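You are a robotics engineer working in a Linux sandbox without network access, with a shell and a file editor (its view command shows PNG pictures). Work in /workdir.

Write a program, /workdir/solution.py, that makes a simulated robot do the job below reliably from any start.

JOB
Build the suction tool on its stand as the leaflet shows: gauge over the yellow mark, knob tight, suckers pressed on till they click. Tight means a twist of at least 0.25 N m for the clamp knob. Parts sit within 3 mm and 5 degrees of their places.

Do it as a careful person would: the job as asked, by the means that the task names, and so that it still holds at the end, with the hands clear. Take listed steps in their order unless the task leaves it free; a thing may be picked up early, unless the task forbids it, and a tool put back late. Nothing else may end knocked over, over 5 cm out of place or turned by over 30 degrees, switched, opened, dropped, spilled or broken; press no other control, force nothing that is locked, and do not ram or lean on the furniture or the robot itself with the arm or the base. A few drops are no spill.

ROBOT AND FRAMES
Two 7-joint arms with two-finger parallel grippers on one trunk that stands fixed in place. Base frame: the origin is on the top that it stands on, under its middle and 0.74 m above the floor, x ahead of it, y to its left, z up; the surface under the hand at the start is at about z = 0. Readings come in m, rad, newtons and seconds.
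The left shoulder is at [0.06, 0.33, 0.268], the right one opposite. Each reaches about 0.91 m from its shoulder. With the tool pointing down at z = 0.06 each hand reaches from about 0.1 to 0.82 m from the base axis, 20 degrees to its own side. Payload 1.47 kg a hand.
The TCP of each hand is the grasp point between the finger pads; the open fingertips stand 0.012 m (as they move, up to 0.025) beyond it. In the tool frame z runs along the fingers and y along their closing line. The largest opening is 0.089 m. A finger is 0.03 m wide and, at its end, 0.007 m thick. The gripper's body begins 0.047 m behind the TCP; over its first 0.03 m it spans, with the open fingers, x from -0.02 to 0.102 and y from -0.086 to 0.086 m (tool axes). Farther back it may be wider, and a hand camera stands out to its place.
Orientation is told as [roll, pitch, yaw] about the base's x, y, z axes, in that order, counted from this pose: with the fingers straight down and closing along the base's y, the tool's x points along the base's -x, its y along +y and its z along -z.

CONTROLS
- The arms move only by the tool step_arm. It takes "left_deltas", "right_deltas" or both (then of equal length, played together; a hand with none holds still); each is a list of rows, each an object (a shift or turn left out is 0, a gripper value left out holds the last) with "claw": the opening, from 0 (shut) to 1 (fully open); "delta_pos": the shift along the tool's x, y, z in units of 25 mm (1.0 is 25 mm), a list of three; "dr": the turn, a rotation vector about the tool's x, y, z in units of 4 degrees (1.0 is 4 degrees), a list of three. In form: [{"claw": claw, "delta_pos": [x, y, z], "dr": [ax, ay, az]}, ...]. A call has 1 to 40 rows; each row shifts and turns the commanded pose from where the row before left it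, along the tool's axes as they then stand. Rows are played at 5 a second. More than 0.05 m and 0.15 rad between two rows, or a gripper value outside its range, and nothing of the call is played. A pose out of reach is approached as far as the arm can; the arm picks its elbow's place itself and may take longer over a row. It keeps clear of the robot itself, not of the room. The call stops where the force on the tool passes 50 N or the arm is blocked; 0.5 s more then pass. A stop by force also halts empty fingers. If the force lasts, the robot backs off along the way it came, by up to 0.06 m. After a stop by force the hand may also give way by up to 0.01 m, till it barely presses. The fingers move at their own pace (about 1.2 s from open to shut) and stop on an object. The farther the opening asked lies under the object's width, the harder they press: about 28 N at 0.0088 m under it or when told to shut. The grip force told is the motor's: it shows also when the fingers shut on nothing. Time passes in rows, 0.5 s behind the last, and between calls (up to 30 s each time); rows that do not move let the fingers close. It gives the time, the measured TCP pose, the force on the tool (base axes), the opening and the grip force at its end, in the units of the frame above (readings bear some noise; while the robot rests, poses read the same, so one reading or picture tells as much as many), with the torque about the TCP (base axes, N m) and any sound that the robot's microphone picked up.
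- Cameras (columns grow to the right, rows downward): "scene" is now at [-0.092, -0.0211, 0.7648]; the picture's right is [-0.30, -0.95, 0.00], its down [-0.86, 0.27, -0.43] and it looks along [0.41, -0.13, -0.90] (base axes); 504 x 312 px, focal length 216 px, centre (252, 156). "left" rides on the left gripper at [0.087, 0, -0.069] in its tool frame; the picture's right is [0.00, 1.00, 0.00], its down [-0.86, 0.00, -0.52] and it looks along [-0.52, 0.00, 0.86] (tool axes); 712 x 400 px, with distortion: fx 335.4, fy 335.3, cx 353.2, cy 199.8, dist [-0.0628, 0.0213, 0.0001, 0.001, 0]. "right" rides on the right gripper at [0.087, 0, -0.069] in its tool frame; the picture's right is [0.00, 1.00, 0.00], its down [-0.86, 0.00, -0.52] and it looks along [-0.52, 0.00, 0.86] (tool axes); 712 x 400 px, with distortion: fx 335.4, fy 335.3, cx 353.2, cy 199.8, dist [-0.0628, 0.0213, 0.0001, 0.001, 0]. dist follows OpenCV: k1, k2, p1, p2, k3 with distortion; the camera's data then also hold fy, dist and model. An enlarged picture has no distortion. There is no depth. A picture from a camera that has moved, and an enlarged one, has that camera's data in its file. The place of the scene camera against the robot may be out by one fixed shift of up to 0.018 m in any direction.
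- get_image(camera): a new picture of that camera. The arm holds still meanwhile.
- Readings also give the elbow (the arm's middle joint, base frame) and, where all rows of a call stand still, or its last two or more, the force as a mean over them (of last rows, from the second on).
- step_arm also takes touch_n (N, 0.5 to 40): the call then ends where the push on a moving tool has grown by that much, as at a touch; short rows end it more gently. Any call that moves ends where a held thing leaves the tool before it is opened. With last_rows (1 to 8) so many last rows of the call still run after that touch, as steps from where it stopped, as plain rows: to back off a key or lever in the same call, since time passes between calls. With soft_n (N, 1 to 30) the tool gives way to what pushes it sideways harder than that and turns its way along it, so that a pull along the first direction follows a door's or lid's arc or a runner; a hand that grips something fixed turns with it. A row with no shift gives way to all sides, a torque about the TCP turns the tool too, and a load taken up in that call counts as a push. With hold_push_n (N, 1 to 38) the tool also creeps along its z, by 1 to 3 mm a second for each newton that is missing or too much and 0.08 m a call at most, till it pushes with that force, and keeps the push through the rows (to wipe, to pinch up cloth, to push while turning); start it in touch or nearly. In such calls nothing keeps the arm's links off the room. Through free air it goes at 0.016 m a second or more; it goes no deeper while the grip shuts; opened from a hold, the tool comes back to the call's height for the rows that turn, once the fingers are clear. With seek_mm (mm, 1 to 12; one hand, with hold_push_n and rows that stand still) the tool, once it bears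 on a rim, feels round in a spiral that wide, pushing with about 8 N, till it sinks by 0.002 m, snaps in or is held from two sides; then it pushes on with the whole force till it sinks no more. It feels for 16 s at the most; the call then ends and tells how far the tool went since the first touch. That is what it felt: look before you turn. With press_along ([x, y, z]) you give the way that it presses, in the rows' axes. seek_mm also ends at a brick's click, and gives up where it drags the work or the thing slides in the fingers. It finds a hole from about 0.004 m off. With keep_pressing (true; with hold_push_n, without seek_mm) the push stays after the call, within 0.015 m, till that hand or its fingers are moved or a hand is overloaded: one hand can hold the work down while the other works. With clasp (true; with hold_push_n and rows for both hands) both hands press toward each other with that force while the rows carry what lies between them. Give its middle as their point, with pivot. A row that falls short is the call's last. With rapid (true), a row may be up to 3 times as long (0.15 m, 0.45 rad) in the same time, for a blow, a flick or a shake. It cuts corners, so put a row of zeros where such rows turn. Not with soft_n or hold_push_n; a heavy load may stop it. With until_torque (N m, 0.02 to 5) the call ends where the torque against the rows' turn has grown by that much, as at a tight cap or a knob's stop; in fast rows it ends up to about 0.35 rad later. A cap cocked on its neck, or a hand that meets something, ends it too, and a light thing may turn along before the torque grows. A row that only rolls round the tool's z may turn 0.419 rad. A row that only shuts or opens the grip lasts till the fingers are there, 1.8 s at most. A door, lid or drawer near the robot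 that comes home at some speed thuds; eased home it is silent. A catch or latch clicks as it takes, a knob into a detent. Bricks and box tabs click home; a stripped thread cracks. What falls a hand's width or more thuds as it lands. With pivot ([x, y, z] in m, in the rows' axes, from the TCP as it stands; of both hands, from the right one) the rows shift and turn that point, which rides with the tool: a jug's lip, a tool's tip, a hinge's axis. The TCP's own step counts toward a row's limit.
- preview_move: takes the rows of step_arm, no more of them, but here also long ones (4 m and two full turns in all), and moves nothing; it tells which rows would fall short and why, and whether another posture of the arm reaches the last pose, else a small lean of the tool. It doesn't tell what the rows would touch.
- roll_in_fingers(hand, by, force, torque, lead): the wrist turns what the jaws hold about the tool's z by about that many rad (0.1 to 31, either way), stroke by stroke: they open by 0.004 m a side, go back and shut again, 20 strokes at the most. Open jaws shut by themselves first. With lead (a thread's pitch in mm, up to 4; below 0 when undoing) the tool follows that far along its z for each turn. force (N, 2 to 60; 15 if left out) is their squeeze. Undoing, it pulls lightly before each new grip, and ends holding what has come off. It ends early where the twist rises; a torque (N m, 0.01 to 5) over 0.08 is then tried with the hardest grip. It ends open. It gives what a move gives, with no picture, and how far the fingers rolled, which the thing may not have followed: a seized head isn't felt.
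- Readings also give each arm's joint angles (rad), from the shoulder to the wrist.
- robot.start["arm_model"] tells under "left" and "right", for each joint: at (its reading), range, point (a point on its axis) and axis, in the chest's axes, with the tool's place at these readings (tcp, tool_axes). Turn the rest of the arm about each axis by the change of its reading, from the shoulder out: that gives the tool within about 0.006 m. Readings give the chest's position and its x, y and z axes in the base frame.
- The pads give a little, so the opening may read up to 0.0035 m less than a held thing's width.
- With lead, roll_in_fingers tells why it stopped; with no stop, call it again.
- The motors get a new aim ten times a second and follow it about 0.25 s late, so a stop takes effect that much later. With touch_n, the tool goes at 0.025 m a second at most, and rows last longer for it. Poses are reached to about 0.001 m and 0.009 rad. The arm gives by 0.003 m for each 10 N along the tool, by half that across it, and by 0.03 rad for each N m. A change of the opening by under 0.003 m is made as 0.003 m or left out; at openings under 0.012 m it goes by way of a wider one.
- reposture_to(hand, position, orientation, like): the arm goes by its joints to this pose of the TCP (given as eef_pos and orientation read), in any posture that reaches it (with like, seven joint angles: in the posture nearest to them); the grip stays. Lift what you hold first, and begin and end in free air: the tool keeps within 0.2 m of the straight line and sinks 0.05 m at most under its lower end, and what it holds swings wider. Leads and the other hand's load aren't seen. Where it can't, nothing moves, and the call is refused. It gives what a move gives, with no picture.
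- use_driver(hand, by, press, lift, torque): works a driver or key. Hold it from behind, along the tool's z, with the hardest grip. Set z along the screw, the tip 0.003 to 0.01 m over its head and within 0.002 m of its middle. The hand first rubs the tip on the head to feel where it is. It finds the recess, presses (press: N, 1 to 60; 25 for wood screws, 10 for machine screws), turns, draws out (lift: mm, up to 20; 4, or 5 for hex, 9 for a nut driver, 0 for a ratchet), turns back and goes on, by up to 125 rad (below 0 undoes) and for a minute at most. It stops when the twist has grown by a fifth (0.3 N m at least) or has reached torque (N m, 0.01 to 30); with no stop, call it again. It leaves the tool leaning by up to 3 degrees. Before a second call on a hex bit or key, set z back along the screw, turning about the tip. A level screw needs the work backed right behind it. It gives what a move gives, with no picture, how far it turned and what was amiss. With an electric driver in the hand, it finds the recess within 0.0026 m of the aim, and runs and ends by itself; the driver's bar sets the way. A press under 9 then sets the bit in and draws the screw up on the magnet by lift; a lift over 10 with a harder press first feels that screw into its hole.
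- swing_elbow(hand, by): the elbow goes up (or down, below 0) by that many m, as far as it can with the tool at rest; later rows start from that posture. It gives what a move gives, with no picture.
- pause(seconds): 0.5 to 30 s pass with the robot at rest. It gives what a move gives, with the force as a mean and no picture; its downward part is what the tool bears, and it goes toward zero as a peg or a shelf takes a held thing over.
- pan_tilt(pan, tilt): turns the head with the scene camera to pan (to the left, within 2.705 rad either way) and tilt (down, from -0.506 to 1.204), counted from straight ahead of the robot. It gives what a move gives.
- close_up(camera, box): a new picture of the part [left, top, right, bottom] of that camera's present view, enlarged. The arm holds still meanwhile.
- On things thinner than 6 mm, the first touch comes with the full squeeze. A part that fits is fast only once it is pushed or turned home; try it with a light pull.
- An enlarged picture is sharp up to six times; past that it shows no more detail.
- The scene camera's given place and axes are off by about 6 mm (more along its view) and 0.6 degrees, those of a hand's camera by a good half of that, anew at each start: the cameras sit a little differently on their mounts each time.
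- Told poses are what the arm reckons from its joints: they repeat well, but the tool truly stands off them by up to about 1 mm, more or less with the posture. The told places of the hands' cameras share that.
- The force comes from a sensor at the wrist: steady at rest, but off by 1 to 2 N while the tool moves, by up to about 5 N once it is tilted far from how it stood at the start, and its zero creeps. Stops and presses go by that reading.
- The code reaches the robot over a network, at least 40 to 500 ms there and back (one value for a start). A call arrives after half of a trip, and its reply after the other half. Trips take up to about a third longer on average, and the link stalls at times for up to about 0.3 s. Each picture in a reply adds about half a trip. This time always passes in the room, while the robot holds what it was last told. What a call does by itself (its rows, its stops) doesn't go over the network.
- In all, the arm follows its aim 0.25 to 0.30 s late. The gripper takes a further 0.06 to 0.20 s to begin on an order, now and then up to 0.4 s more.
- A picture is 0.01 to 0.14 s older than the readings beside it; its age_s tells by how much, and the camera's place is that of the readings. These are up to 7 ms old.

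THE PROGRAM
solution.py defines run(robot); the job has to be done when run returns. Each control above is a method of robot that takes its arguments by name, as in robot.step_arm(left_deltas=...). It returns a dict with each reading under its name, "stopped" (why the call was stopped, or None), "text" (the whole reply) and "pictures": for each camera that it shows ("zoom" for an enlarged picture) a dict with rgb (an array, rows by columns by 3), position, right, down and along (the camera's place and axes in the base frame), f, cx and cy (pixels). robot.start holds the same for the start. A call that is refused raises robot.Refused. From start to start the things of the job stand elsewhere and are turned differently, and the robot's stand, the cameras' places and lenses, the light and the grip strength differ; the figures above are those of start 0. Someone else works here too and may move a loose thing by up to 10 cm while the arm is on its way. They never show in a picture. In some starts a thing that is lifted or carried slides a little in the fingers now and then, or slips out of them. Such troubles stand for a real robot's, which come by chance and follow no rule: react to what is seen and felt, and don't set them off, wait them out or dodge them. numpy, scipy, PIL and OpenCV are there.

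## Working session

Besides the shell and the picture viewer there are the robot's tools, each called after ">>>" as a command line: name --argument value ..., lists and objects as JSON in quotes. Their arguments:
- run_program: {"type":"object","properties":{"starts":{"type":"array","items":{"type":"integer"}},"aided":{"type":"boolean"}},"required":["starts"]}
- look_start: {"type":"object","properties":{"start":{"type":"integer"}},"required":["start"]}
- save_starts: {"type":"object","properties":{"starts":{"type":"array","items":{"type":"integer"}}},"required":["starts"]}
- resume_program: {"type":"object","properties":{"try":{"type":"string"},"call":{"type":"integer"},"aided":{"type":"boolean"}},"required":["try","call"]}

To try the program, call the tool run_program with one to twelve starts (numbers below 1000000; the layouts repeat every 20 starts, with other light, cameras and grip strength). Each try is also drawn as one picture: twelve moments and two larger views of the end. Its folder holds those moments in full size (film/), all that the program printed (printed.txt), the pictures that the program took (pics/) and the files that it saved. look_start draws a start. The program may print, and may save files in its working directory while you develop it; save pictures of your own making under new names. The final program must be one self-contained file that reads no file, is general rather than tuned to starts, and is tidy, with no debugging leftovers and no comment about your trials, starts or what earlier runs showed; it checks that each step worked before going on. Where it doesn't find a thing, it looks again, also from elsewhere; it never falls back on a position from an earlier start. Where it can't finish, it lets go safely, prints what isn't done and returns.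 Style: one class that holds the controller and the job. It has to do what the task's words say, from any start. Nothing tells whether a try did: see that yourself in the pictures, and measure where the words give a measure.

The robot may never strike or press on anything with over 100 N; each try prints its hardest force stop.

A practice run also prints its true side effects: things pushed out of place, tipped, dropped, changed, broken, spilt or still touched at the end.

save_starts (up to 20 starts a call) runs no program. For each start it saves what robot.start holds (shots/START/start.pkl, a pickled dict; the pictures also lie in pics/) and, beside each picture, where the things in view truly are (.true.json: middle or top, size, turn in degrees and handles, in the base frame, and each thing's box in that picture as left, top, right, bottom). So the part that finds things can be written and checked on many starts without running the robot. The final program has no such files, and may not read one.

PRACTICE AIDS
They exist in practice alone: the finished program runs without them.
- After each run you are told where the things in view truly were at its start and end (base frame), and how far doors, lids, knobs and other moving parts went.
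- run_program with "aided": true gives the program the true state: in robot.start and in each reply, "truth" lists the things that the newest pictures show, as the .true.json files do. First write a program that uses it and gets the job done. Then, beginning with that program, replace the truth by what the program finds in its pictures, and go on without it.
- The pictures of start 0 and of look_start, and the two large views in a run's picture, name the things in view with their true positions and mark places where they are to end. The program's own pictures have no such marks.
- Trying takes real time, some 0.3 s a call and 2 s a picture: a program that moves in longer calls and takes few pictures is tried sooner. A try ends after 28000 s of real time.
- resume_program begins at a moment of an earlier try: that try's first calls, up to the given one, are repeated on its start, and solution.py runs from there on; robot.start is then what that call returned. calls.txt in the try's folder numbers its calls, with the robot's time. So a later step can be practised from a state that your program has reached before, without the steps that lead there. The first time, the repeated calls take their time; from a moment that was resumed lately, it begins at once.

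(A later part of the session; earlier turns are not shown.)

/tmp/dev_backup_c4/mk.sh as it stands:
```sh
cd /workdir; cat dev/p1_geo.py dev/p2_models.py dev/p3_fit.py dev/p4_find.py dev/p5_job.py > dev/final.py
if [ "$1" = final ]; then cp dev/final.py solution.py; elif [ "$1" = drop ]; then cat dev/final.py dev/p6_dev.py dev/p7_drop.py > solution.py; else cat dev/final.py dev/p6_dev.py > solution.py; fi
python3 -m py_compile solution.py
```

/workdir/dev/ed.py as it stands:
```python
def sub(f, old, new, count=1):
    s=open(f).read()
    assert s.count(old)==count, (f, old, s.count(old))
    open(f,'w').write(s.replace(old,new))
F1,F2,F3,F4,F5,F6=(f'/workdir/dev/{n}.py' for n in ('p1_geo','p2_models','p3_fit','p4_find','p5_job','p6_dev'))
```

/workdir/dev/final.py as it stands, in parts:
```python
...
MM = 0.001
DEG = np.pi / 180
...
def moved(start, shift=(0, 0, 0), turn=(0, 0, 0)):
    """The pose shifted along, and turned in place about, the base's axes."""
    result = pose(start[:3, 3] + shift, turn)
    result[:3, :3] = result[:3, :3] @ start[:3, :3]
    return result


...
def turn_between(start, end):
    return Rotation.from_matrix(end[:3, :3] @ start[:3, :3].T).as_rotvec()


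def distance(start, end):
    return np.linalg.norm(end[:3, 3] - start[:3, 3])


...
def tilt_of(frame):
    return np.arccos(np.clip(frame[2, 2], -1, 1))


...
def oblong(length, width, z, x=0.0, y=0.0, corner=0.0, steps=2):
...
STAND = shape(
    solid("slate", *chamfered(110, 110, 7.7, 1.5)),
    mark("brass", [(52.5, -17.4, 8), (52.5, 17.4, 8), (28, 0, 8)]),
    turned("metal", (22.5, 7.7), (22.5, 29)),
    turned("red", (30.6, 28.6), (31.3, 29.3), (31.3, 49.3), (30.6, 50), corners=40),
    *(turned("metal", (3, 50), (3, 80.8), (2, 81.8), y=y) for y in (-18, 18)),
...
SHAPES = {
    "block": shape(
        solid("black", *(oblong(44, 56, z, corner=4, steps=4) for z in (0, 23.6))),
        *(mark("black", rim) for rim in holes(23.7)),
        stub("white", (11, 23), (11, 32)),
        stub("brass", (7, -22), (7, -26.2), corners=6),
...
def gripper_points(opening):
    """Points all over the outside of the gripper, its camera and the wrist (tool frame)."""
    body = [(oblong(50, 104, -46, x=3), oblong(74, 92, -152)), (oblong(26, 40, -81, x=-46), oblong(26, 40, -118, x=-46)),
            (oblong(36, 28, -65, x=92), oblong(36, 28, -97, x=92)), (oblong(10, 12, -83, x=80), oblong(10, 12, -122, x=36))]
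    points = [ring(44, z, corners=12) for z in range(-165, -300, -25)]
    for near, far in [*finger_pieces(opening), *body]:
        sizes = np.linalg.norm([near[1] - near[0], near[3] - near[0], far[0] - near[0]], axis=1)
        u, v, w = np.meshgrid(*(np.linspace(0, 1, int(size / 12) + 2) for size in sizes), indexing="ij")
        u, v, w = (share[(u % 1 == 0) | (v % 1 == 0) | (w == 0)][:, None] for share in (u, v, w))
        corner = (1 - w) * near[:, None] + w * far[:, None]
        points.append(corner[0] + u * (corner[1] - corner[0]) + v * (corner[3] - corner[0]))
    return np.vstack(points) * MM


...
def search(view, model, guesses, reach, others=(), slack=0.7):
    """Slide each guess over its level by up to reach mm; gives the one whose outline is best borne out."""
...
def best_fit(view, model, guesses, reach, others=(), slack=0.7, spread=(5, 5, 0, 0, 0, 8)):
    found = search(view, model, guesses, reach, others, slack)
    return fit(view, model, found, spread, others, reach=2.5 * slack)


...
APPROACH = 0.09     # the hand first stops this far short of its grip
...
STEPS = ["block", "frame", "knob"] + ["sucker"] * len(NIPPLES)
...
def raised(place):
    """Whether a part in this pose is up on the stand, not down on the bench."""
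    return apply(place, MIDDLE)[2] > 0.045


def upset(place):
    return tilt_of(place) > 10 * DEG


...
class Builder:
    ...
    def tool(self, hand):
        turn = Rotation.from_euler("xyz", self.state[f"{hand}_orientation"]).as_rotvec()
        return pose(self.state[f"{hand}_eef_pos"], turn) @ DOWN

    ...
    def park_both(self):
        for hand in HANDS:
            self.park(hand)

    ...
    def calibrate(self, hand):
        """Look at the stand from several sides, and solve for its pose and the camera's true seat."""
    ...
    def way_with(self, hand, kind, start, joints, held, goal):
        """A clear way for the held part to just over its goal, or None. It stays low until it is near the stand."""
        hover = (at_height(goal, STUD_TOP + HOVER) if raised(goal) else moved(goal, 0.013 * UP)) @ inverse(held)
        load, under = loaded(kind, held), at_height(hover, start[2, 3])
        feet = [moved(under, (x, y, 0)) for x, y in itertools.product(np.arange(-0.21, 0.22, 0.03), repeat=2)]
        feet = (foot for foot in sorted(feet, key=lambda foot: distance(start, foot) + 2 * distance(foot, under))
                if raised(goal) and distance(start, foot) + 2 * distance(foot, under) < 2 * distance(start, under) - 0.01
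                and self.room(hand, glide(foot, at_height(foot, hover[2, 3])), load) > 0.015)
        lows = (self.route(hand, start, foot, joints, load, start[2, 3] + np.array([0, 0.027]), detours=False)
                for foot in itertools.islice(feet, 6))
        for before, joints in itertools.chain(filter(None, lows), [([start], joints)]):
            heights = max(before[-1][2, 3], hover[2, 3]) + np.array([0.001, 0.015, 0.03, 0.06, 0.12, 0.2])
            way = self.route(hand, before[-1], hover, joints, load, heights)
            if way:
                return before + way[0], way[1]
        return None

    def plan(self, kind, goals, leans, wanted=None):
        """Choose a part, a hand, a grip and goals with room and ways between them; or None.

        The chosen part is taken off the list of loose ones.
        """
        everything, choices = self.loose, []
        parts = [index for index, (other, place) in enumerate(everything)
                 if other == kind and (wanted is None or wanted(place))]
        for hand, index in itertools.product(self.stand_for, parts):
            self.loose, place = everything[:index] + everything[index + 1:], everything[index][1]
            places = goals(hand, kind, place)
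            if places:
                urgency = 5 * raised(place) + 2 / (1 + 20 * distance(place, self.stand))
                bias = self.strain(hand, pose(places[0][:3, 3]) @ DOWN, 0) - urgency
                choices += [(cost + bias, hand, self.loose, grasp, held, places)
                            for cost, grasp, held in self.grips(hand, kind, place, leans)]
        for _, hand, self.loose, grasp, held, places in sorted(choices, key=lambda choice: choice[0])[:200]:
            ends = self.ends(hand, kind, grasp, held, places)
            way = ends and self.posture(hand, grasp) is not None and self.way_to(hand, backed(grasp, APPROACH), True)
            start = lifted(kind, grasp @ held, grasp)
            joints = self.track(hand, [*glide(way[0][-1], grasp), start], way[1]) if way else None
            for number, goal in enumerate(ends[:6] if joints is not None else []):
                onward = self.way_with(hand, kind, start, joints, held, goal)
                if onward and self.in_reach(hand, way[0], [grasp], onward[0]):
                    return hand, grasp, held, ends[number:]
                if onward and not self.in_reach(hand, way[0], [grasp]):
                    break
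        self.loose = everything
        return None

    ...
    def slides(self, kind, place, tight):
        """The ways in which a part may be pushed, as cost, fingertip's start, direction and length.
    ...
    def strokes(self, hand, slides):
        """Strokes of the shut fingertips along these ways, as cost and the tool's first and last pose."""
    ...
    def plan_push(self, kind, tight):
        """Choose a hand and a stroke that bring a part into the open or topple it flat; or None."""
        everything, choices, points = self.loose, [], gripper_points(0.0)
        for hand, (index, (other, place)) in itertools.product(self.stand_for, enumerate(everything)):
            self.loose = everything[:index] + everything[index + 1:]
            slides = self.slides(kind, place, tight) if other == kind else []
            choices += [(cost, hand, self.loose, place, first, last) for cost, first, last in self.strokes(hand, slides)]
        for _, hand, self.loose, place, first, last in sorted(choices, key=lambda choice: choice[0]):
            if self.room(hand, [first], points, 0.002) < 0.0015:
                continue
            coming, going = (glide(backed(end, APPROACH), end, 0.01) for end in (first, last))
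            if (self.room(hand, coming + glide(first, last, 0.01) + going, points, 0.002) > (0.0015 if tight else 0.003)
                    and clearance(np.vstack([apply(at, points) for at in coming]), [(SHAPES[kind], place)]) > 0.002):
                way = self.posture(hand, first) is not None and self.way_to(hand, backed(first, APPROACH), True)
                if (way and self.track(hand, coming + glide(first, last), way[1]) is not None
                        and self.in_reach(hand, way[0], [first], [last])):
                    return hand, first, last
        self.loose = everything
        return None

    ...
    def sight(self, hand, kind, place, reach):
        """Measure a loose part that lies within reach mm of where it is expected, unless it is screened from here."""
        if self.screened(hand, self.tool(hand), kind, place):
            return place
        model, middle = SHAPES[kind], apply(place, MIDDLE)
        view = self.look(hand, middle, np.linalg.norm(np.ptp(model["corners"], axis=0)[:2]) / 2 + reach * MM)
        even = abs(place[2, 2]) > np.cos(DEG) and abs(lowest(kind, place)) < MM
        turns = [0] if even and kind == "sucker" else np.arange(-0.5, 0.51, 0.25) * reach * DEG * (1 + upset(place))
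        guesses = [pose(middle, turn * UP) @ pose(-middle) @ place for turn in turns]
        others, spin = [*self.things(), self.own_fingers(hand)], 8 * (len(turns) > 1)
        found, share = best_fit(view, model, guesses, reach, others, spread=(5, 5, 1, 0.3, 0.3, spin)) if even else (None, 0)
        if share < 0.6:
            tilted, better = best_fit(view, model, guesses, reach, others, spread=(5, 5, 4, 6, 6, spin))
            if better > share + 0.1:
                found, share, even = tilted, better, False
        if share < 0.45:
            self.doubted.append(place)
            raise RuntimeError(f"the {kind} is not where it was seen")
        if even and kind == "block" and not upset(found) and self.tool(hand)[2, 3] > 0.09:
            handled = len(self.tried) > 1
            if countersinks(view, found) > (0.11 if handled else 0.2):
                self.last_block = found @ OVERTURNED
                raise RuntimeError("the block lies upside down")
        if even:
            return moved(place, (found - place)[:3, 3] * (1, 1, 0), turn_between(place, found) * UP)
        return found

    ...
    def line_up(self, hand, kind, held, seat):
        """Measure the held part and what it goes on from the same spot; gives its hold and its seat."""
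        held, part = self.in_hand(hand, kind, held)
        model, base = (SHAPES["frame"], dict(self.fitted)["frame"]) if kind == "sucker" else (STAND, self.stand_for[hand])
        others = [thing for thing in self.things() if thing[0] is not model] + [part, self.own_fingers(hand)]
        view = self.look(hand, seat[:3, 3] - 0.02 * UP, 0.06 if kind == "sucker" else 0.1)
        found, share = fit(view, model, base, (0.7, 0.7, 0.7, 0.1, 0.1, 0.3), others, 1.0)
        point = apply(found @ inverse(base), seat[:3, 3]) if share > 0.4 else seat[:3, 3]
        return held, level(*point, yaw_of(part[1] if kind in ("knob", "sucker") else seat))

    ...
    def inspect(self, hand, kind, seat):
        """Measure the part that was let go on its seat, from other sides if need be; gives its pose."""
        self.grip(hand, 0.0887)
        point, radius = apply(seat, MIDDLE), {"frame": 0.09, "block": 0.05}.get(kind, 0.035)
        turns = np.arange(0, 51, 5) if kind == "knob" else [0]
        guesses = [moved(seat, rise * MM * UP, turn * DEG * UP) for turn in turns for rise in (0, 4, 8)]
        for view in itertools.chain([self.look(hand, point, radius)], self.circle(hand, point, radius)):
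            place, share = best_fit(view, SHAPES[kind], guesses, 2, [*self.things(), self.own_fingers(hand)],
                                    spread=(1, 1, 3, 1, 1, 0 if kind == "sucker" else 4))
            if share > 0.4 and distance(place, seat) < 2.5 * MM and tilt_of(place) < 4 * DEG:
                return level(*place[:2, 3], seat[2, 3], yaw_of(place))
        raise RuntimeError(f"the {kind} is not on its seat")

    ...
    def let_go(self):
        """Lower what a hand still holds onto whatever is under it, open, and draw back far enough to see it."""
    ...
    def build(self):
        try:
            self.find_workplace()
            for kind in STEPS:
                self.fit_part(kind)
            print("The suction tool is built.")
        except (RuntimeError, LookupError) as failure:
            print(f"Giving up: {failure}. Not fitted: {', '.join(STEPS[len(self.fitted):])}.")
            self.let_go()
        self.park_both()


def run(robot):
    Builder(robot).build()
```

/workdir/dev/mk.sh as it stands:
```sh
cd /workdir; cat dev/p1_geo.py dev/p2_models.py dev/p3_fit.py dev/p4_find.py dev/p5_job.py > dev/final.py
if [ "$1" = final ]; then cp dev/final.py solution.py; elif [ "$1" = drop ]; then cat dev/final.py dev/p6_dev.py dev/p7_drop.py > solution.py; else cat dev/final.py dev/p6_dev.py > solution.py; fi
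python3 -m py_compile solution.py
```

```bash
cd /workdir && python3 - <<'EOF'
exec(open('/workdir/dev/ed.py').read())
sub(F2,'''    body = [(oblong(50, 104, -46, x=3), oblong(74, 92, -152)), (oblong(26, 40, -81, x=-46), oblong(26, 40, -118, x=-46)),
            (oblong(36, 28, -65, x=92), oblong(36, 28, -97, x=92)), (oblong(10, 12, -83, x=80), oblong(10, 12, -122, x=36))]
''','''    body = [(oblong(50, 104, -46, x=3), oblong(74, 92, -152)),
            (oblong(26, 40, -81, x=-46), oblong(26, 40, -118, x=-46)),
            (oblong(36, 28, -65, x=92), oblong(36, 28, -97, x=92)),
            (oblong(10, 12, -83, x=80), oblong(10, 12, -122, x=36))]
''')
sub(F5,'''        feet = [moved(under, (x, y, 0)) for x, y in itertools.product(np.arange(-0.21, 0.22, 0.03), repeat=2)]
        feet = (foot for foot in sorted(feet, key=lambda foot: distance(start, foot) + 2 * distance(foot, under))
                if raised(goal) and distance(start, foot) + 2 * distance(foot, under) < 2 * distance(start, under) - 0.01
                and self.room''','''
        def effort(foot):
            return distance(start, foot) + 2 * distance(foot, under)

        feet = [moved(under, (x, y, 0)) for x, y in itertools.product(np.arange(-0.21, 0.22, 0.03), repeat=2)]
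        feet = (foot for foot in sorted(feet, key=effort) if raised(goal) and effort(foot) < effort(start) - 0.01
                and self.room''')
sub(F5,'''            slides = self.slides(kind, place, tight) if other == kind else []
            choices += [(cost, hand, self.loose, place, first, last) for cost, first, last in self.strokes(hand, slides)]
''','''            strokes = self.strokes(hand, self.slides(kind, place, tight)) if other == kind else []
            choices += [(cost, hand, self.loose, place, first, last) for cost, first, last in strokes]
''')
sub(F5,'''        found, share = best_fit(view, model, guesses, reach, others, spread=(5, 5, 1, 0.3, 0.3, spin)) if even else (None, 0)
''','''        found, share = place, 0
        if even:
            found, share = best_fit(view, model, guesses, reach, others, spread=(5, 5, 1, 0.3, 0.3, spin))
''')
sub(F5,'''        model, base = (SHAPES["frame"], dict(self.fitted)["frame"]) if kind == "sucker" else (STAND, self.stand_for[hand])
''','''        model, base = STAND, self.stand_for[hand]
        if kind == "sucker":
            model, base = SHAPES["frame"], dict(self.fitted)["frame"]
''')
sub(F5,'''        if even and kind == "block" and not upset(found) and self.tool(hand)[2, 3] > 0.09:
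''','''        if kind == "block" and not upset(found) and not raised(found) and self.tool(hand)[2, 3] > APPROACH:
''')
sub(F5,'''        turns = np.arange(0, 51, 5) if kind == "knob" else [0]
''','''        turns = {"knob": range(0, 51, 5), "block": (0, 180)}.get(kind, [0])
''')
sub(F5,'''            if share > 0.4 and distance(place, seat) < 2.5 * MM and tilt_of(place) < 4 * DEG:
''','''            askew = tilt_of(place) if kind in ("knob", "sucker") else np.linalg.norm(turn_between(place, seat))
            if share > 0.4 and distance(place, seat) < 2.5 * MM and askew < 4 * DEG:
''')
sub(F5,'''        """Choose a part, a hand, a grip and goals with room and ways between them; or None.

        The chosen part is taken off the list of loose ones.
''','''        """Choose a part and how to move it: a hand, a grip, the part's pose in it and its goals; or None.

        goals(hand, kind, place) gives the poses that would do. The chosen part leaves the list of loose ones.
''')
sub(F5,'''            print(f"Giving up: {failure}. Not fitted: {', '.join(STEPS[len(self.fitted):])}.")
            self.let_go()
        self.park_both()
''','''            print(f"Giving up: {failure}. Not fitted: {', '.join(STEPS[len(self.fitted):])}.")
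        try:
            self.let_go()
            self.park_both()
        except RuntimeError as failure:
            print(f"The arms are not parked: {failure}.")
''')
EOF
sed -i 's/^_DROP_AT=.*/_DROP_AT=(0,1,2,6)/' dev/p7_drop.py; sh dev/mk.sh drop; awk 'length>120{print FILENAME": "FNR": "$0}' dev/p[1-5]_*.py
```

```text
(no output)
```

>>> run_program --starts '[1,4,12,15,7,10,14,17]' --aided true

```text
start 1: the program ran to its end; ended at 1151 s after 504 calls; force stops 0; side effects: none; picture: runs/033_start1/film.png
truly, at the start (base frame, m): ejector block middle [0.217, -0.048, 0.012], turned -73.0 degrees; suction frame middle [0.12, 0.143, 0.012], turned -48.0 degrees; clamp knob middle [0.434, -0.191, 0.011], turned -152.0 degrees; bellows sucker middle [0.24, -0.132, 0.015], turned -44.0 degrees; bellows sucker middle [0.488, -0.137, 0.015], turned -150.0 degrees; bellows sucker middle [0.21, -0.183, 0.015], turned 172.0 degrees; bellows sucker middle [0.514, -0.247, 0.015], turned 10.0 degrees; leaflet middle [0.5, 0.064, 0.133], turned -40.0 degrees
truly, at the end (base frame, m): ejector block middle [0.35, -0.075, 0.062], turned -46.0 degrees; suction frame middle [0.346, -0.078, 0.086], turned -45.0 degrees; clamp knob middle [0.347, -0.078, 0.095], turned -138.0 degrees; bellows sucker middle [0.28, -0.06, 0.103], turned -29.0 degrees; bellows sucker middle [0.412, -0.095, 0.103], turned -120.0 degrees; bellows sucker middle [0.329, -0.012, 0.103], turned 102.0 degrees; bellows sucker middle [0.364, -0.143, 0.103], turned 25.0 degrees
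Setback: dev drop.
Setback: dev drop.
Setback: dev drop.
Setback: dev drop.
The suction tool is built.

start 4: the program ran to its end; ended at 374 s after 126 calls; force stops 0; side effects: none; picture: runs/033_start4/film.png
truly, at the start (base frame, m): ejector block middle [0.18, 0.001, 0.012], turned -79.0 degrees; suction frame middle [0.272, 0.079, 0.012], turned -40.0 degrees; clamp knob middle [0.395, -0.178, 0.011], turned -176.0 degrees; bellows sucker middle [0.584, -0.278, 0.015], turned 127.0 degrees; bellows sucker middle [0.468, -0.216, 0.015], turned -47.0 degrees; bellows sucker middle [0.616, -0.176, 0.015], turned 43.0 degrees; bellows sucker middle [0.243, -0.187, 0.015], turned -22.0 degrees; leaflet middle [0.506, 0.082, 0.133], turned -45.0 degrees
truly, at the end (base frame, m): ejector block middle [-0.131, 0.144, 0.012], turned 24.0 degrees; suction frame middle [0.272, 0.079, 0.012], turned -40.0 degrees; clamp knob middle [0.395, -0.178, 0.011], turned -176.0 degrees; bellows sucker middle [0.584, -0.278, 0.015], turned 127.0 degrees; bellows sucker middle [0.468, -0.216, 0.015], turned -47.0 degrees; bellows sucker middle [0.616, -0.176, 0.015], turned 43.0 degrees; bellows sucker middle [0.243, -0.187, 0.015], turned -22.0 degrees
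Setback: dev drop.
Giving up: no loose block was found. Not fitted: block, frame, knob, sucker, sucker, sucker, sucker.

start 12: the program ran to its end; ended at 1227 s after 547 calls; force stops 0; side effects: none; picture: runs/033_start12/film.png
truly, at the start (base frame, m): ejector block middle [0.195, -0.154, 0.012], turned -129.0 degrees; suction frame middle [0.152, 0.098, 0.012], turned -123.0 degrees; clamp knob middle [0.476, -0.284, 0.011], turned -50.0 degrees; bellows sucker middle [0.594, -0.299, 0.015], turned -140.0 degrees; bellows sucker middle [0.45, -0.169, 0.015], turned -17.0 degrees; bellows sucker middle [0.551, -0.36, 0.015], turned -2.0 degrees; bellows sucker middle [0.365, -0.369, 0.015], turned 0.0 degrees; leaflet middle [0.506, 0.011, 0.133], turned -45.0 degrees
truly, at the end (base frame, m): ejector block middle [0.349, -0.146, 0.062], turned -45.0 degrees; suction frame middle [0.347, -0.148, 0.086], turned 135.0 degrees; clamp knob middle [0.347, -0.148, 0.095], turned 24.0 degrees; bellows sucker middle [0.329, -0.083, 0.103], turned -70.0 degrees; bellows sucker middle [0.412, -0.166, 0.103], turned 25.0 degrees; bellows sucker middle [0.281, -0.131, 0.103], turned 42.0 degrees; bellows sucker middle [0.364, -0.214, 0.103], turned 30.0 degrees
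Setback: dev drop.
Setback: dev drop.
Setback: dev drop.
Setback: a sucker did not click.
Setback: dev drop.
The suction tool is built.

start 15: the program ran to its end; ended at 312 s after 124 calls; force stops 0; side effects: none; picture: runs/033_start15/film.png
truly, at the start (base frame, m): ejector block middle [0.189, -0.038, 0.012], turned 171.0 degrees; suction frame middle [0.181, 0.15, 0.012], turned 170.0 degrees; clamp knob middle [0.109, -0.237, 0.011], turned 111.0 degrees; bellows sucker middle [0.367, -0.071, 0.015], turned 58.0 degrees; bellows sucker middle [0.141, -0.157, 0.015], turned -90.0 degrees; bellows sucker middle [0.275, -0.257, 0.015], turned 24.0 degrees; bellows sucker middle [0.381, -0.288, 0.015], turned 101.0 degrees; leaflet middle [0.517, -0.139, 0.133], turned -88.0 degrees
truly, at the end (base frame, m): ejector block middle [-0.061, -0.124, 0.012], turned 39.0 degrees; suction frame middle [0.181, 0.15, 0.012], turned 170.0 degrees; clamp knob middle [0.109, -0.237, 0.011], turned 111.0 degrees; bellows sucker middle [0.367, -0.071, 0.015], turned 58.0 degrees; bellows sucker middle [0.141, -0.157, 0.015], turned -90.0 degrees; bellows sucker middle [0.275, -0.257, 0.015], turned 24.0 degrees; bellows sucker middle [0.381, -0.288, 0.015], turned 101.0 degrees
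Setback: dev drop.
Giving up: no loose block was found. Not fitted: block, frame, knob, sucker, sucker, sucker, sucker.

start 7: the program ran to its end; ended at 461 s after 142 calls; force stops 0; side effects: none; picture: runs/033_start7/film.png
truly, at the start (base frame, m): ejector block middle [0.228, -0.025, 0.012], turned 109.0 degrees; suction frame middle [0.508, 0.062, 0.012], turned -156.0 degrees; clamp knob middle [0.376, -0.107, 0.011], turned 23.0 degrees; bellows sucker middle [0.245, -0.194, 0.015], turned -42.0 degrees; bellows sucker middle [0.32, -0.184, 0.015], turned -50.0 degrees; bellows sucker middle [0.428, -0.384, 0.015], turned 55.0 degrees; bellows sucker middle [0.334, -0.465, 0.015], turned 107.0 degrees
truly, at the end (base frame, m): ejector block middle [0.521, -0.059, 0.03], turned 23.0 degrees; suction frame middle [0.508, 0.062, 0.012], turned -156.0 degrees; clamp knob middle [0.375, -0.105, 0.011], turned 23.0 degrees; bellows sucker middle [0.245, -0.194, 0.015], turned -42.0 degrees; bellows sucker middle [0.32, -0.184, 0.015], turned -50.0 degrees; bellows sucker middle [0.428, -0.384, 0.015], turned 55.0 degrees; bellows sucker middle [0.334, -0.465, 0.015], turned 107.0 degrees
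Setback: dev drop.
Giving up: no loose block was found. Not fitted: block, frame, knob, sucker, sucker, sucker, sucker.

start 10: the program ran to its end; ended at 1286 s after 545 calls; force stops 0; side effects: none; picture: runs/033_start10/film.png
truly, at the start (base frame, m): ejector block middle [0.272, -0.148, 0.012], turned -25.0 degrees; suction frame middle [0.198, 0.014, 0.012], turned 42.0 degrees; clamp knob middle [0.368, -0.251, 0.011], turned 30.0 degrees; bellows sucker middle [0.529, -0.231, 0.015], turned -140.0 degrees; bellows sucker middle [0.403, -0.197, 0.015], turned -75.0 degrees; bellows sucker middle [0.638, -0.255, 0.015], turned 178.0 degrees; bellows sucker middle [0.612, -0.329, 0.015], turned 146.0 degrees; leaflet middle [0.51, 0.053, 0.133], turned -41.0 degrees
truly, at the end (base frame, m): ejector block middle [0.385, -0.11, 0.062], turned -44.0 degrees; suction frame middle [0.382, -0.113, 0.086], turned -45.0 degrees; clamp knob middle [0.382, -0.113, 0.095], turned -126.0 degrees; bellows sucker middle [0.364, -0.047, 0.103], turned -109.0 degrees; bellows sucker middle [0.4, -0.179, 0.103], turned -78.0 degrees; bellows sucker middle [0.448, -0.131, 0.103], turned -151.0 degrees; bellows sucker middle [0.316, -0.096, 0.103], turned 132.0 degrees
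Setback: dev drop.
Setback: dev drop.
Setback: dev drop.
Setback: dev drop.
The suction tool is built.

start 14: the program ran to its end; ended at 1037 s after 322 calls; force stops 0; side effects: none; picture: runs/033_start14/film.png
truly, at the start (base frame, m): ejector block middle [0.208, -0.189, 0.012], turned 16.0 degrees; suction frame middle [0.251, 0.047, 0.012], turned -29.0 degrees; clamp knob middle [0.469, -0.247, 0.011], turned 70.0 degrees; bellows sucker middle [0.566, -0.216, 0.015], turned 40.0 degrees; bellows sucker middle [0.253, -0.11, 0.015], turned -143.0 degrees; bellows sucker middle [0.356, -0.298, 0.015], turned 176.0 degrees; bellows sucker middle [0.383, -0.395, 0.015], turned 174.0 degrees; leaflet middle [0.546, 0.052, 0.133], turned -45.0 degrees
truly, at the end (base frame, m): ejector block middle [0.197, -0.273, 0.036], turned -134.0 degrees; suction frame middle [0.251, 0.047, 0.012], turned -29.0 degrees; clamp knob middle [0.469, -0.247, 0.011], turned 70.0 degrees; bellows sucker middle [0.566, -0.216, 0.015], turned 40.0 degrees; bellows sucker middle [0.253, -0.11, 0.015], turned -143.0 degrees; bellows sucker middle [0.356, -0.298, 0.015], turned 176.0 degrees; bellows sucker middle [0.383, -0.395, 0.015], turned 174.0 degrees
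Setback: dev drop.
Setback: the block lies upside down.
solution.py:1656: UserWarning: Gimbal lock detected. Setting third angle to zero since it is not possible to uniquely determine all angles.
  if isinstance(x,(tuple,list)): return '('+','.join(_fmt(y) for y in x[:(1 if isinstance(x,list) else 8)])+')'
solution.py:1705: UserWarning: Gimbal lock detected. Setting third angle to zero since it is not possible to uniquely determine all angles.
  _log('<<',name,_fmt(r) if r is not None else '',extra,f'cpu {_time.process_time()-t:.1f}')
Setback: no hand can get at the block as it seems to lie.
Giving up: no loose block was found. Not fitted: block, frame, knob, sucker, sucker, sucker, sucker.

start 17: the program ran to its end; ended at 2609 s after 895 calls; force stops 0; side effects: none; picture: runs/033_start17/film.png
truly, at the start (base frame, m): ejector block middle [0.405, -0.194, 0.012], turned -129.0 degrees; suction frame middle [0.156, 0.021, 0.012], turned 148.0 degrees; clamp knob middle [0.297, -0.012, 0.011], turned 11.0 degrees; bellows sucker middle [0.497, -0.216, 0.015], turned -163.0 degrees; bellows sucker middle [0.329, -0.339, 0.015], turned 52.0 degrees; bellows sucker middle [0.395, -0.285, 0.015], turned -78.0 degrees; bellows sucker middle [0.602, -0.236, 0.015], turned -154.0 degrees; leaflet middle [0.471, 0.047, 0.133], turned -45.0 degrees
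truly, at the end (base frame, m): ejector block middle [0.314, -0.11, 0.062], turned -45.0 degrees; suction frame middle [0.311, -0.113, 0.086], turned 135.0 degrees; clamp knob middle [0.311, -0.113, 0.095], turned -76.0 degrees; bellows sucker middle [0.638, -0.085, 0.013], turned -100.0 degrees; bellows sucker middle [0.377, -0.131, 0.103], turned 83.0 degrees; bellows sucker middle [0.329, -0.179, 0.103], turned -65.0 degrees; bellows sucker middle [0.294, -0.047, 0.103], turned -96.0 degrees
Setback: dev drop.
Setback: dev drop.
Setback: dev drop.
Setback: no hand can get at the sucker as it seems to lie.
Setback: the right arm fell short: out of reach.
Setback: no hand can get at the sucker as it seems to lie.
Setback: the right arm fell short: out of reach.
Giving up: no loose sucker was found. Not fitted: sucker.
```

```bash
cd /workdir && python3 dev/st.py 033 | tr -d '\n' | sed 's/033_/\n/g; s/  */ /g; s/ [rl]-su 0[0-9./]* | [tSP0-9 ]*<snap> P14[0-9]/ su+/g'; echo; cat > dev/drops.py <<'EOF'
import glob,re,sys,numpy as np
n=0; nd=0
for d in sorted(glob.glob('/workdir/runs/0[2-9]*')):
    try: L=open(d+'/log.txt').read().split('\n')
    except: continue
    if any(l.startswith('DROP') for l in L): continue
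    n+=1; kind=None; st=None; out=[]
    for i,l in enumerate(L):
        m=re.match(r'<< calibrate.*,\[(\S+) (\S+) ',l)
        if m: st=np.array([float(m[1]),float(m[2])])
        m=re.match(r'>> pick \(\w+,(\w+)',l)
        if m: kind=m[1]
        if 'left the tool' in l and st is not None:
            p=np.array([float(x) for x in re.search(r' \[(\S+) (\S+) (\S+) \S+ \S+ \S+\] F',l).groups()])
            lost=any('not between' in x for x in L[i:i+5])
            out.append(f"{kind[:2]} r{np.linalg.norm(p[:2]-st):.0f} z{p[2]:.0f}"+('' if lost else '(kept)'))
    if out: print(d.split('/')[-1],' | '.join(out)); nd+=1
print(n,nd)
EOF
python3 dev/drops.py
```

```text
start1 r-bl {175.0, -205.0, 12.0 t0} !!dev drop l-bl | t76 r-fr {-15.0, -79.0, 52.0 t37} !!dev drop r-fr DOWN l-fr | t99 r-kn {8.0, 59.0, 95.0 t0} !!dev drop r-kn | t122 R19 R15 R2! su+ su+ su+ l-su 0212/15.6 {-32.0, -58.0, 106.0 t11} !!dev drop r-su 0292/28.2 DOWN su+
start4 r-bl {182.0, -494.0, 12.0 t180} !!dev drop
start7 r-bl <thud> {-131.0, -191.0, 30.0 t123} !!dev drop
start10 r-bl <thud> {110.0, -18.0, 12.0 t0} !!dev drop r-bl | t90 r-fr {19.0, -79.0, 52.0 t37} !!dev drop r-fr DOWN l-fr | t100 r-kn {159.0, 40.0, 11.0 t180} !!dev drop r-kn DOWN r-kn DOWN r-kn | t122 R18 R15 R3! su+ su+ su+ r-su 0221/15.8 DOWN r-su 0221/15.9 {34.0, 59.0, 104.0 t0} !!dev drop su+
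start12 l-bl {176.0, -53.0, 12.0 t0} !!dev drop r-bl DOWN r-bl | t76 r-fr {-25.0, -91.0, 48.0 t33} !!dev drop r-fr DOWN r-fr | t99 r-kn {-1.0, 25.0, 95.0 t0} !!dev drop r-kn | t121 R17 R16 R3! su+ r-su 0216/15.6 | t130 S124 t124 P143 P143 P143 P143 !!a sucker did not click su+ su+ r-su 0216/15.2 {-34.0, 59.0, 104.0 t0} !!dev drop su+
start14 l-bl <thud> {100.0, 1.0, 12.0 t180} !!dev drop r-bl !!the block lies upside down r-bl DOWN !!no hand can get at the block as it seems to lie PUSH PUSH r-bl DOWN PUSH r-bl DOWN PUSH r-bl DOWN
start15 r-bl <thud> {351.0, -24.0, 12.0 t180} !!dev drop
start17 r-bl {-57.0, 189.0, 12.0 t0} !!dev drop r-bl | t105 S74 t74 l-fr {75.0, -106.0, 17.0 t4} !!dev drop r-fr | t100 l-kn DOWN r-kn {8.0, -64.0, 95.0 t0} !!dev drop r-kn | t121 R19 R15 R2! su+ su+ su+ !!no hand can get at the sucker as it seems to lie !!the right arm fell short: out of reach !!no hand can get at the sucker as it seems to lie PUSH PUSH !!the right arm fell short: out of reach PUSH PUSH PUSH
022_start1 su r173 z35(kept)
022_start4 fr r174 z56(kept) | fr r174 z125(kept) | su r183 z36(kept) | su r183 z35(kept)
023_start3 su r127 z147 | su r410 z159
023_start6 bl r171 z137 | su r171 z65
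024_start0 su r196 z212 | su r116 z146
024_start6 bl r174 z128 | fr r324 z56
026_start29 fr r324 z55
026_start32 fr r126 z136
026_start33 su r218 z194
026_start35 bl r91 z137
026_start36 fr r199 z132 | fr r200 z108
030_start43 su r167 z48
030_start45 su r175 z48
030_start48 su r134 z139 | su r196 z60
031_start54 fr r134 z145 | su r135 z63 | su r115 z58 | su r115 z97 | su r167 z55
031_start55 su r106 z157 | su r98 z76
031_start58 su r183 z49
47 17
```

```bash
cd /workdir && cat > dev/ev.sh <<'EOF'
grep -nE "note_parts|^!! work|next_move|heard|left the tool|<< set_down|DROP|plan_push|preview.*short|passed its" /workdir/runs/$1/log.txt | sed -E 's/ F=.* w=/ w=/; s/ q3,7=\S+//; s/ cpu.*//; s/(next_move \(\w+,\[[^]]*\]),\[[^]]*\]/\1/' | grep -v snap | cut -c1-${3:-210} | tail -$2
EOF
sh dev/ev.sh 033_start17 75 170 | grep -v "note_parts  pic[0-9]* \w* *$"
```

```text
692:<< note_parts  pic598 None  ODD sucker[0.636, -0.099, 0.013] tilt 84
695:<< note_parts  pic601 right  ODD sucker[0.636, -0.099, 0.013] tilt 84
698:<< note_parts  pic604 right  ODD sucker[0.636, -0.099, 0.013] tilt 84
701:<< note_parts  pic607 right su(649,-87,72) ODD sucker[0.636, -0.099, 0.013] tilt 84
705:<< next_move  
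706:<< plan_push  
708:<< plan_push (right,[617.0 -146.2 36.8 180.0 -60.0 90.0],[651.6 -126.2 36.8 180.0 -60.0 90.0]) 
723:<< note_parts  pic626 None  ODD sucker[0.637, -0.097, 0.013] tilt 84
726:<< note_parts  pic629 right  ODD sucker[0.637, -0.097, 0.013] tilt 84
728:<< note_parts  pic631 right  ODD sucker[0.637, -0.097, 0.013] tilt 84
730:<< note_parts  pic633 right  ODD sucker[0.637, -0.097, 0.013] tilt 84
734:<< note_parts  pic641 None  ODD sucker[0.637, -0.097, 0.013] tilt 84
735:<< note_parts  pic646 None  ODD sucker[0.637, -0.097, 0.013] tilt 84
736:<< note_parts  pic651 None  ODD sucker[0.637, -0.097, 0.013] tilt 84
739:<< note_parts  pic654 right  ODD sucker[0.637, -0.097, 0.013] tilt 84
742:<< note_parts  pic657 right  ODD sucker[0.637, -0.097, 0.013] tilt 84
745:<< note_parts  pic660 right  ODD sucker[0.637, -0.097, 0.013] tilt 84
747:<< note_parts  pic662 right  ODD sucker[0.637, -0.097, 0.013] tilt 84
749:<< note_parts  pic664 right su(656,-82,72) ODD sucker[0.637, -0.097, 0.013] tilt 84
753:<< next_move  
754:<< plan_push  
756:<< plan_push (right,[635.7 -133.5 38.8 180.0 -50.0 120.0],[670.3 -113.5 38.8 180.0 -50.0 120.0]) 
765:!! work_on the right arm fell short: out of reach
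775:<< note_parts  pic685 None  ODD sucker[0.639, -0.099, 0.013] tilt 84
778:<< note_parts  pic688 right  ODD sucker[0.639, -0.099, 0.013] tilt 84
780:<< note_parts  pic690 right  ODD sucker[0.639, -0.099, 0.013] tilt 84
782:<< note_parts  pic692 right  ODD sucker[0.639, -0.099, 0.013] tilt 84
786:<< note_parts  pic700 None  ODD sucker[0.639, -0.099, 0.013] tilt 84
787:<< note_parts  pic705 None  ODD sucker[0.639, -0.099, 0.013] tilt 84
788:<< note_parts  pic710 None  ODD sucker[0.639, -0.099, 0.013] tilt 84
791:<< note_parts  pic713 right  ODD sucker[0.639, -0.099, 0.013] tilt 84
794:<< note_parts  pic716 right  ODD sucker[0.639, -0.099, 0.013] tilt 84
797:<< note_parts  pic719 right su(628,-106,84) ODD sucker[0.639, -0.099, 0.013] tilt 84
801:<< next_move  
802:<< plan_push  
804:<< plan_push (right,[674.2 -102.5 39.3 180.0 -60.0 105.0],[645.9 -130.8 39.3 180.0 -60.0 105.0]) 
819:<< note_parts  pic738 None  ODD sucker[0.627, -0.112, 0.013] tilt 84
822:<< note_parts  pic741 right  ODD sucker[0.627, -0.112, 0.013] tilt 84
824:<< note_parts  pic743 right  ODD sucker[0.627, -0.112, 0.013] tilt 84
826:<< note_parts  pic745 right  ODD sucker[0.627, -0.112, 0.013] tilt 84
830:<< note_parts  pic753 None  ODD sucker[0.627, -0.112, 0.013] tilt 84
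831:<< note_parts  pic758 None  ODD sucker[0.627, -0.112, 0.013] tilt 84
832:<< note_parts  pic763 None  ODD sucker[0.627, -0.112, 0.013] tilt 84
835:<< note_parts  pic766 right  ODD sucker[0.627, -0.112, 0.013] tilt 84
838:<< note_parts  pic769 right  ODD sucker[0.627, -0.112, 0.013] tilt 84
841:<< note_parts  pic772 right su(614,-108,84) ODD sucker[0.627, -0.112, 0.013] tilt 84
845:<< next_move  
847:<< plan_push (right,[600.6 -156.7 36.8 180.0 -60.0 75.0],[628.9 -128.5 36.8 180.0 -60.0 75.0]) 
862:<< note_parts  pic791 None  ODD sucker[0.63, -0.104, 0.014] tilt 84
865:<< note_parts  pic794 right  ODD sucker[0.63, -0.104, 0.014] tilt 84
867:<< note_parts  pic796 right  ODD sucker[0.63, -0.104, 0.014] tilt 84
869:<< note_parts  pic798 right  ODD sucker[0.63, -0.104, 0.014] tilt 84
873:<< note_parts  pic806 None  ODD sucker[0.63, -0.104, 0.014] tilt 84
874:<< note_parts  pic811 None  ODD sucker[0.63, -0.104, 0.014] tilt 84
875:<< note_parts  pic816 None  ODD sucker[0.63, -0.104, 0.014] tilt 84
878:<< note_parts  pic819 right  ODD sucker[0.63, -0.104, 0.014] tilt 84
881:<< note_parts  pic822 right  ODD sucker[0.63, -0.104, 0.014] tilt 84
884:<< note_parts  pic825 right su(640,-93,72) ODD sucker[0.63, -0.104, 0.014] tilt 84
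888:<< next_move  
890:<< plan_push (right,[614.9 -149.1 29.3 180.0 -60.0 105.0],[643.2 -120.9 29.3 180.0 -60.0 105.0]) 
905:<< note_parts  pic844 None  ODD sucker[0.638, -0.085, 0.013] tilt 84
908:<< note_parts  pic847 right  ODD sucker[0.638, -0.085, 0.013] tilt 84
910:<< note_parts  pic849 right  ODD sucker[0.638, -0.085, 0.013] tilt 84
912:<< note_parts  pic851 right  ODD sucker[0.638, -0.085, 0.013] tilt 84
916:<< note_parts  pic859 None  ODD sucker[0.638, -0.085, 0.013] tilt 84
917:<< note_parts  pic864 None  ODD sucker[0.638, -0.085, 0.013] tilt 84
918:<< note_parts  pic869 None  ODD sucker[0.638, -0.085, 0.013] tilt 84
921:<< note_parts  pic872 right  ODD sucker[0.638, -0.085, 0.013] tilt 84
924:<< note_parts  pic875 right  ODD sucker[0.638, -0.085, 0.013] tilt 84
927:<< note_parts  pic878 right  ODD sucker[0.638, -0.085, 0.013] tilt 84
929:<< note_parts  pic880 right  ODD sucker[0.638, -0.085, 0.013] tilt 84
931:<< note_parts  pic882 right  ODD sucker[0.638, -0.085, 0.013] tilt 84
934:<< note_parts  pic885 right  ODD sucker[0.638, -0.085, 0.013] tilt 84
936:<< note_parts  pic887 right  ODD sucker[0.638, -0.085, 0.013] tilt 84
938:<< note_parts  pic889 right  ODD sucker[0.638, -0.085, 0.013] tilt 84
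```

View /workdir/runs/033_start17/film.png

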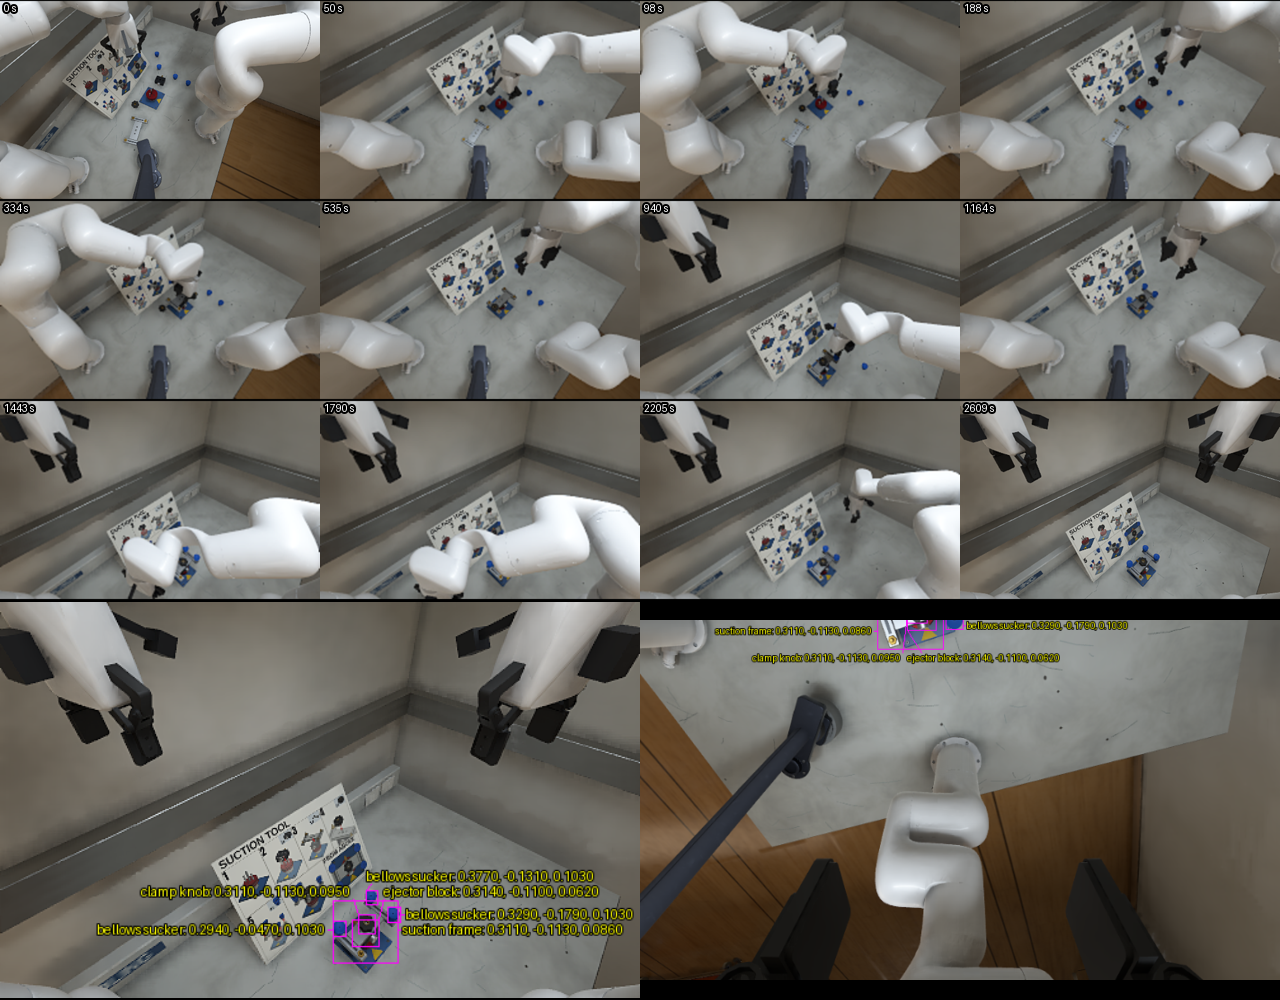

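```bash
cd /workdir && sh dev/ev.sh 033_start14 75 400 | sed -E 's/ (su|kn|fr)\([^)]*\)//g' | head -44 | cut -c1-200; sh dev/ev.sh 033_start17 300 400 | grep -E "ODD sucker|DROP" | head -5 | cut -c1-250
```

```text
44:<< note_parts  pic48 None bl(205,-192,0)
46:<< next_move (left,[204.6 -192.4 25.6 180.0 0.0 -74.2],([381.0 -112.6 50.0 0.0 0.0 -135.3])) 
71:DROP block [78.9 14.3 121.4 -0.2 0.3 -0.5]
72:   #67 step l t=153.7 n=3  [337.2 -178.7 146.6 0.1 -0.3 44.7] w=0.0755/0.0  heard: thud
74:DROPPED at [100.0, 1.0, 12.0] [0.312, -0.184, 0.012] tilt 180
75:!! work_on dev drop
82:<< note_parts  pic73 left bl(312,-187,0) ODD  block[0.312, -0.184, 0.012] tilt 180
87:<< next_move (right,[312.5 -187.5 25.6 180.0 0.0 111.4],([381.8 -112.8 50.0 0.0 0.0 -134.9])) 
95:!! work_on the block lies upside down
102:<< note_parts  pic85 right bl(314,-188,180) ODD  block[0.312, -0.184, 0.012] tilt 180
107:<< next_move (right,[310.2 -179.4 38.1 180.0 -41.5 -68.1],([193.9 -271.4 32.0 -135.1 90.0 0.0])) 
135:<< set_down  
141:<< note_parts  pic114 None bl(189,-272,90) ODD  block[0.186, -0.263, 0.036] tilt 90
142:<< next_move  
143:!! work_on no hand can get at the block as it seems to lie
147:<< note_parts  pic119 None bl(189,-272,90) ODD  block[0.186, -0.263, 0.036] tilt 90
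148:<< next_move  
150:<< plan_push (left,[174.5 -204.9 31.1 -180.0 -50.0 -105.0],[195.2 -282.2 31.1 -180.0 -50.0 -105.0]) 
165:<< note_parts  pic135 None bl(197,-287,90) ODD  block[0.194, -0.278, 0.036] tilt 90
166:<< next_move  
167:   #136 preview right hand would fall short: row 15 (row 15: the arm would meet the robot's body; short by 0.024 m and 0.0 rad; no clear posture reaches the last pose from here; it does with the t
169:<< plan_push (left,[195.9 -221.1 32.5 -180.0 -35.0 -120.0],[195.9 -301.1 32.5 -180.0 -35.0 -120.0]) 
184:<< note_parts  pic152 None bl(213,-338,90) ODD  block[0.211, -0.327, 0.036] tilt 90
186:<< next_move (right,[210.6 -334.4 43.2 180.0 34.6 -50.5],([193.9 -271.4 32.0 -135.1 90.0 0.0])) 
213:<< set_down  
219:<< note_parts  pic177 None bl(188,-271,90) ODD  block[0.186, -0.262, 0.036] tilt 90
220:<< next_move  
221:   #178 preview right hand would fall short: row 16 (row 16: the arm would meet the robot's body; short by 0.019 m and 0.0 rad; no clear posture reaches the last pose from here; it does with the t
222:   #179 preview right hand would fall short: row 15 (row 15: the arm would meet the robot's body; short by 0.021 m and 0.0 rad; no clear posture reaches the last pose from here; it does with the t
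223:   #180 preview right hand would fall short: row 16 (row 16: the arm would meet the robot's body; short by 0.015 m and 0.0 rad; no clear posture reaches the last pose from here; it does with the t
224:   #181 preview right hand would fall short: row 15 (row 15: the arm would meet the robot's body; short by 0.036 m and 0.0 rad; no clear posture reaches the last pose from here; it does with the t
225:   #182 preview right hand would fall short: row 16 (row 16: the arm would meet the robot's body; short by 0.055 m and 0.0 rad; no clear posture reaches the last pose from here; it does with the t
227:<< plan_push (right,[161.8 -213.0 31.1 180.0 -50.0 -90.0],[201.8 -282.2 31.1 180.0 -50.0 -90.0]) 
242:<< note_parts  pic198 None bl(227,-317,90) ODD  block[0.222, -0.309, 0.036] tilt 90
244:<< next_move (right,[220.4 -313.3 44.7 180.0 20.8 -30.1],([193.9 -271.4 32.0 -135.1 90.0 0.0])) 
271:<< set_down  
277:<< note_parts  pic223 None bl(188,-272,90) ODD  block[0.185, -0.263, 0.036] tilt 90
278:<< next_move  
280:<< plan_push (left,[163.5 -232.4 31.1 -180.0 -50.0 -120.0],[232.7 -272.4 31.1 -180.0 -50.0 -120.0]) 
295:<< note_parts  pic239 None bl(233,-319,90) ODD  block[0.232, -0.308, 0.036] tilt 90
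296:   #240 preview right hand would fall short: row 12 (row 12: the arm would meet the robot's body; short by 0.032 m and 0.0 rad; another posture of the arm reaches the last pose)
297:   #241 preview right hand would fall short: row 12 (row 12: the arm would meet the robot's body; short by 0.032 m and 0.0 rad; no clear posture reaches the last pose from here; it does with the t
298:   #242 preview right hand would fall short: row 12 (row 12: the arm would meet the robot's body; short by 0.032 m and 0.0 rad; another posture of the arm reaches the last pose)
299:   #243 preview right hand would fall short: row 12 (row 12: the arm would meet the robot's body; short by 0.032 m and 0.0 rad; no clear posture reaches the last pose from here; it does with the t
69:DROP block [-1.7 20.3 122.4 0.0 -0.2 -14.9]
72:DROPPED at [-57.0, 189.0, 12.0] [0.485, -0.206, 0.012] tilt 0
80:<< note_parts  pic71 right su(396,-284,0) su(329,-339,0) kn(297,-11,0) fr(156,22,0) su(497,-218,0) su(602,-238,0) ODD sucker[0.629, -0.12, 0.014] tilt 84
84:<< note_parts  pic79 None su(396,-284,0) su(329,-339,0) kn(297,-11,0) fr(156,22,0) bl(483,-204,0) su(602,-238,0) ODD sucker[0.629, -0.12, 0.014] tilt 84
137:<< note_parts  pic118 None su(396,-284,0) su(329,-339,0) kn(297,-11,0) fr(156,22,0) su(602,-238,0) ODD sucker[0.629, -0.12, 0.014] tilt 84
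```

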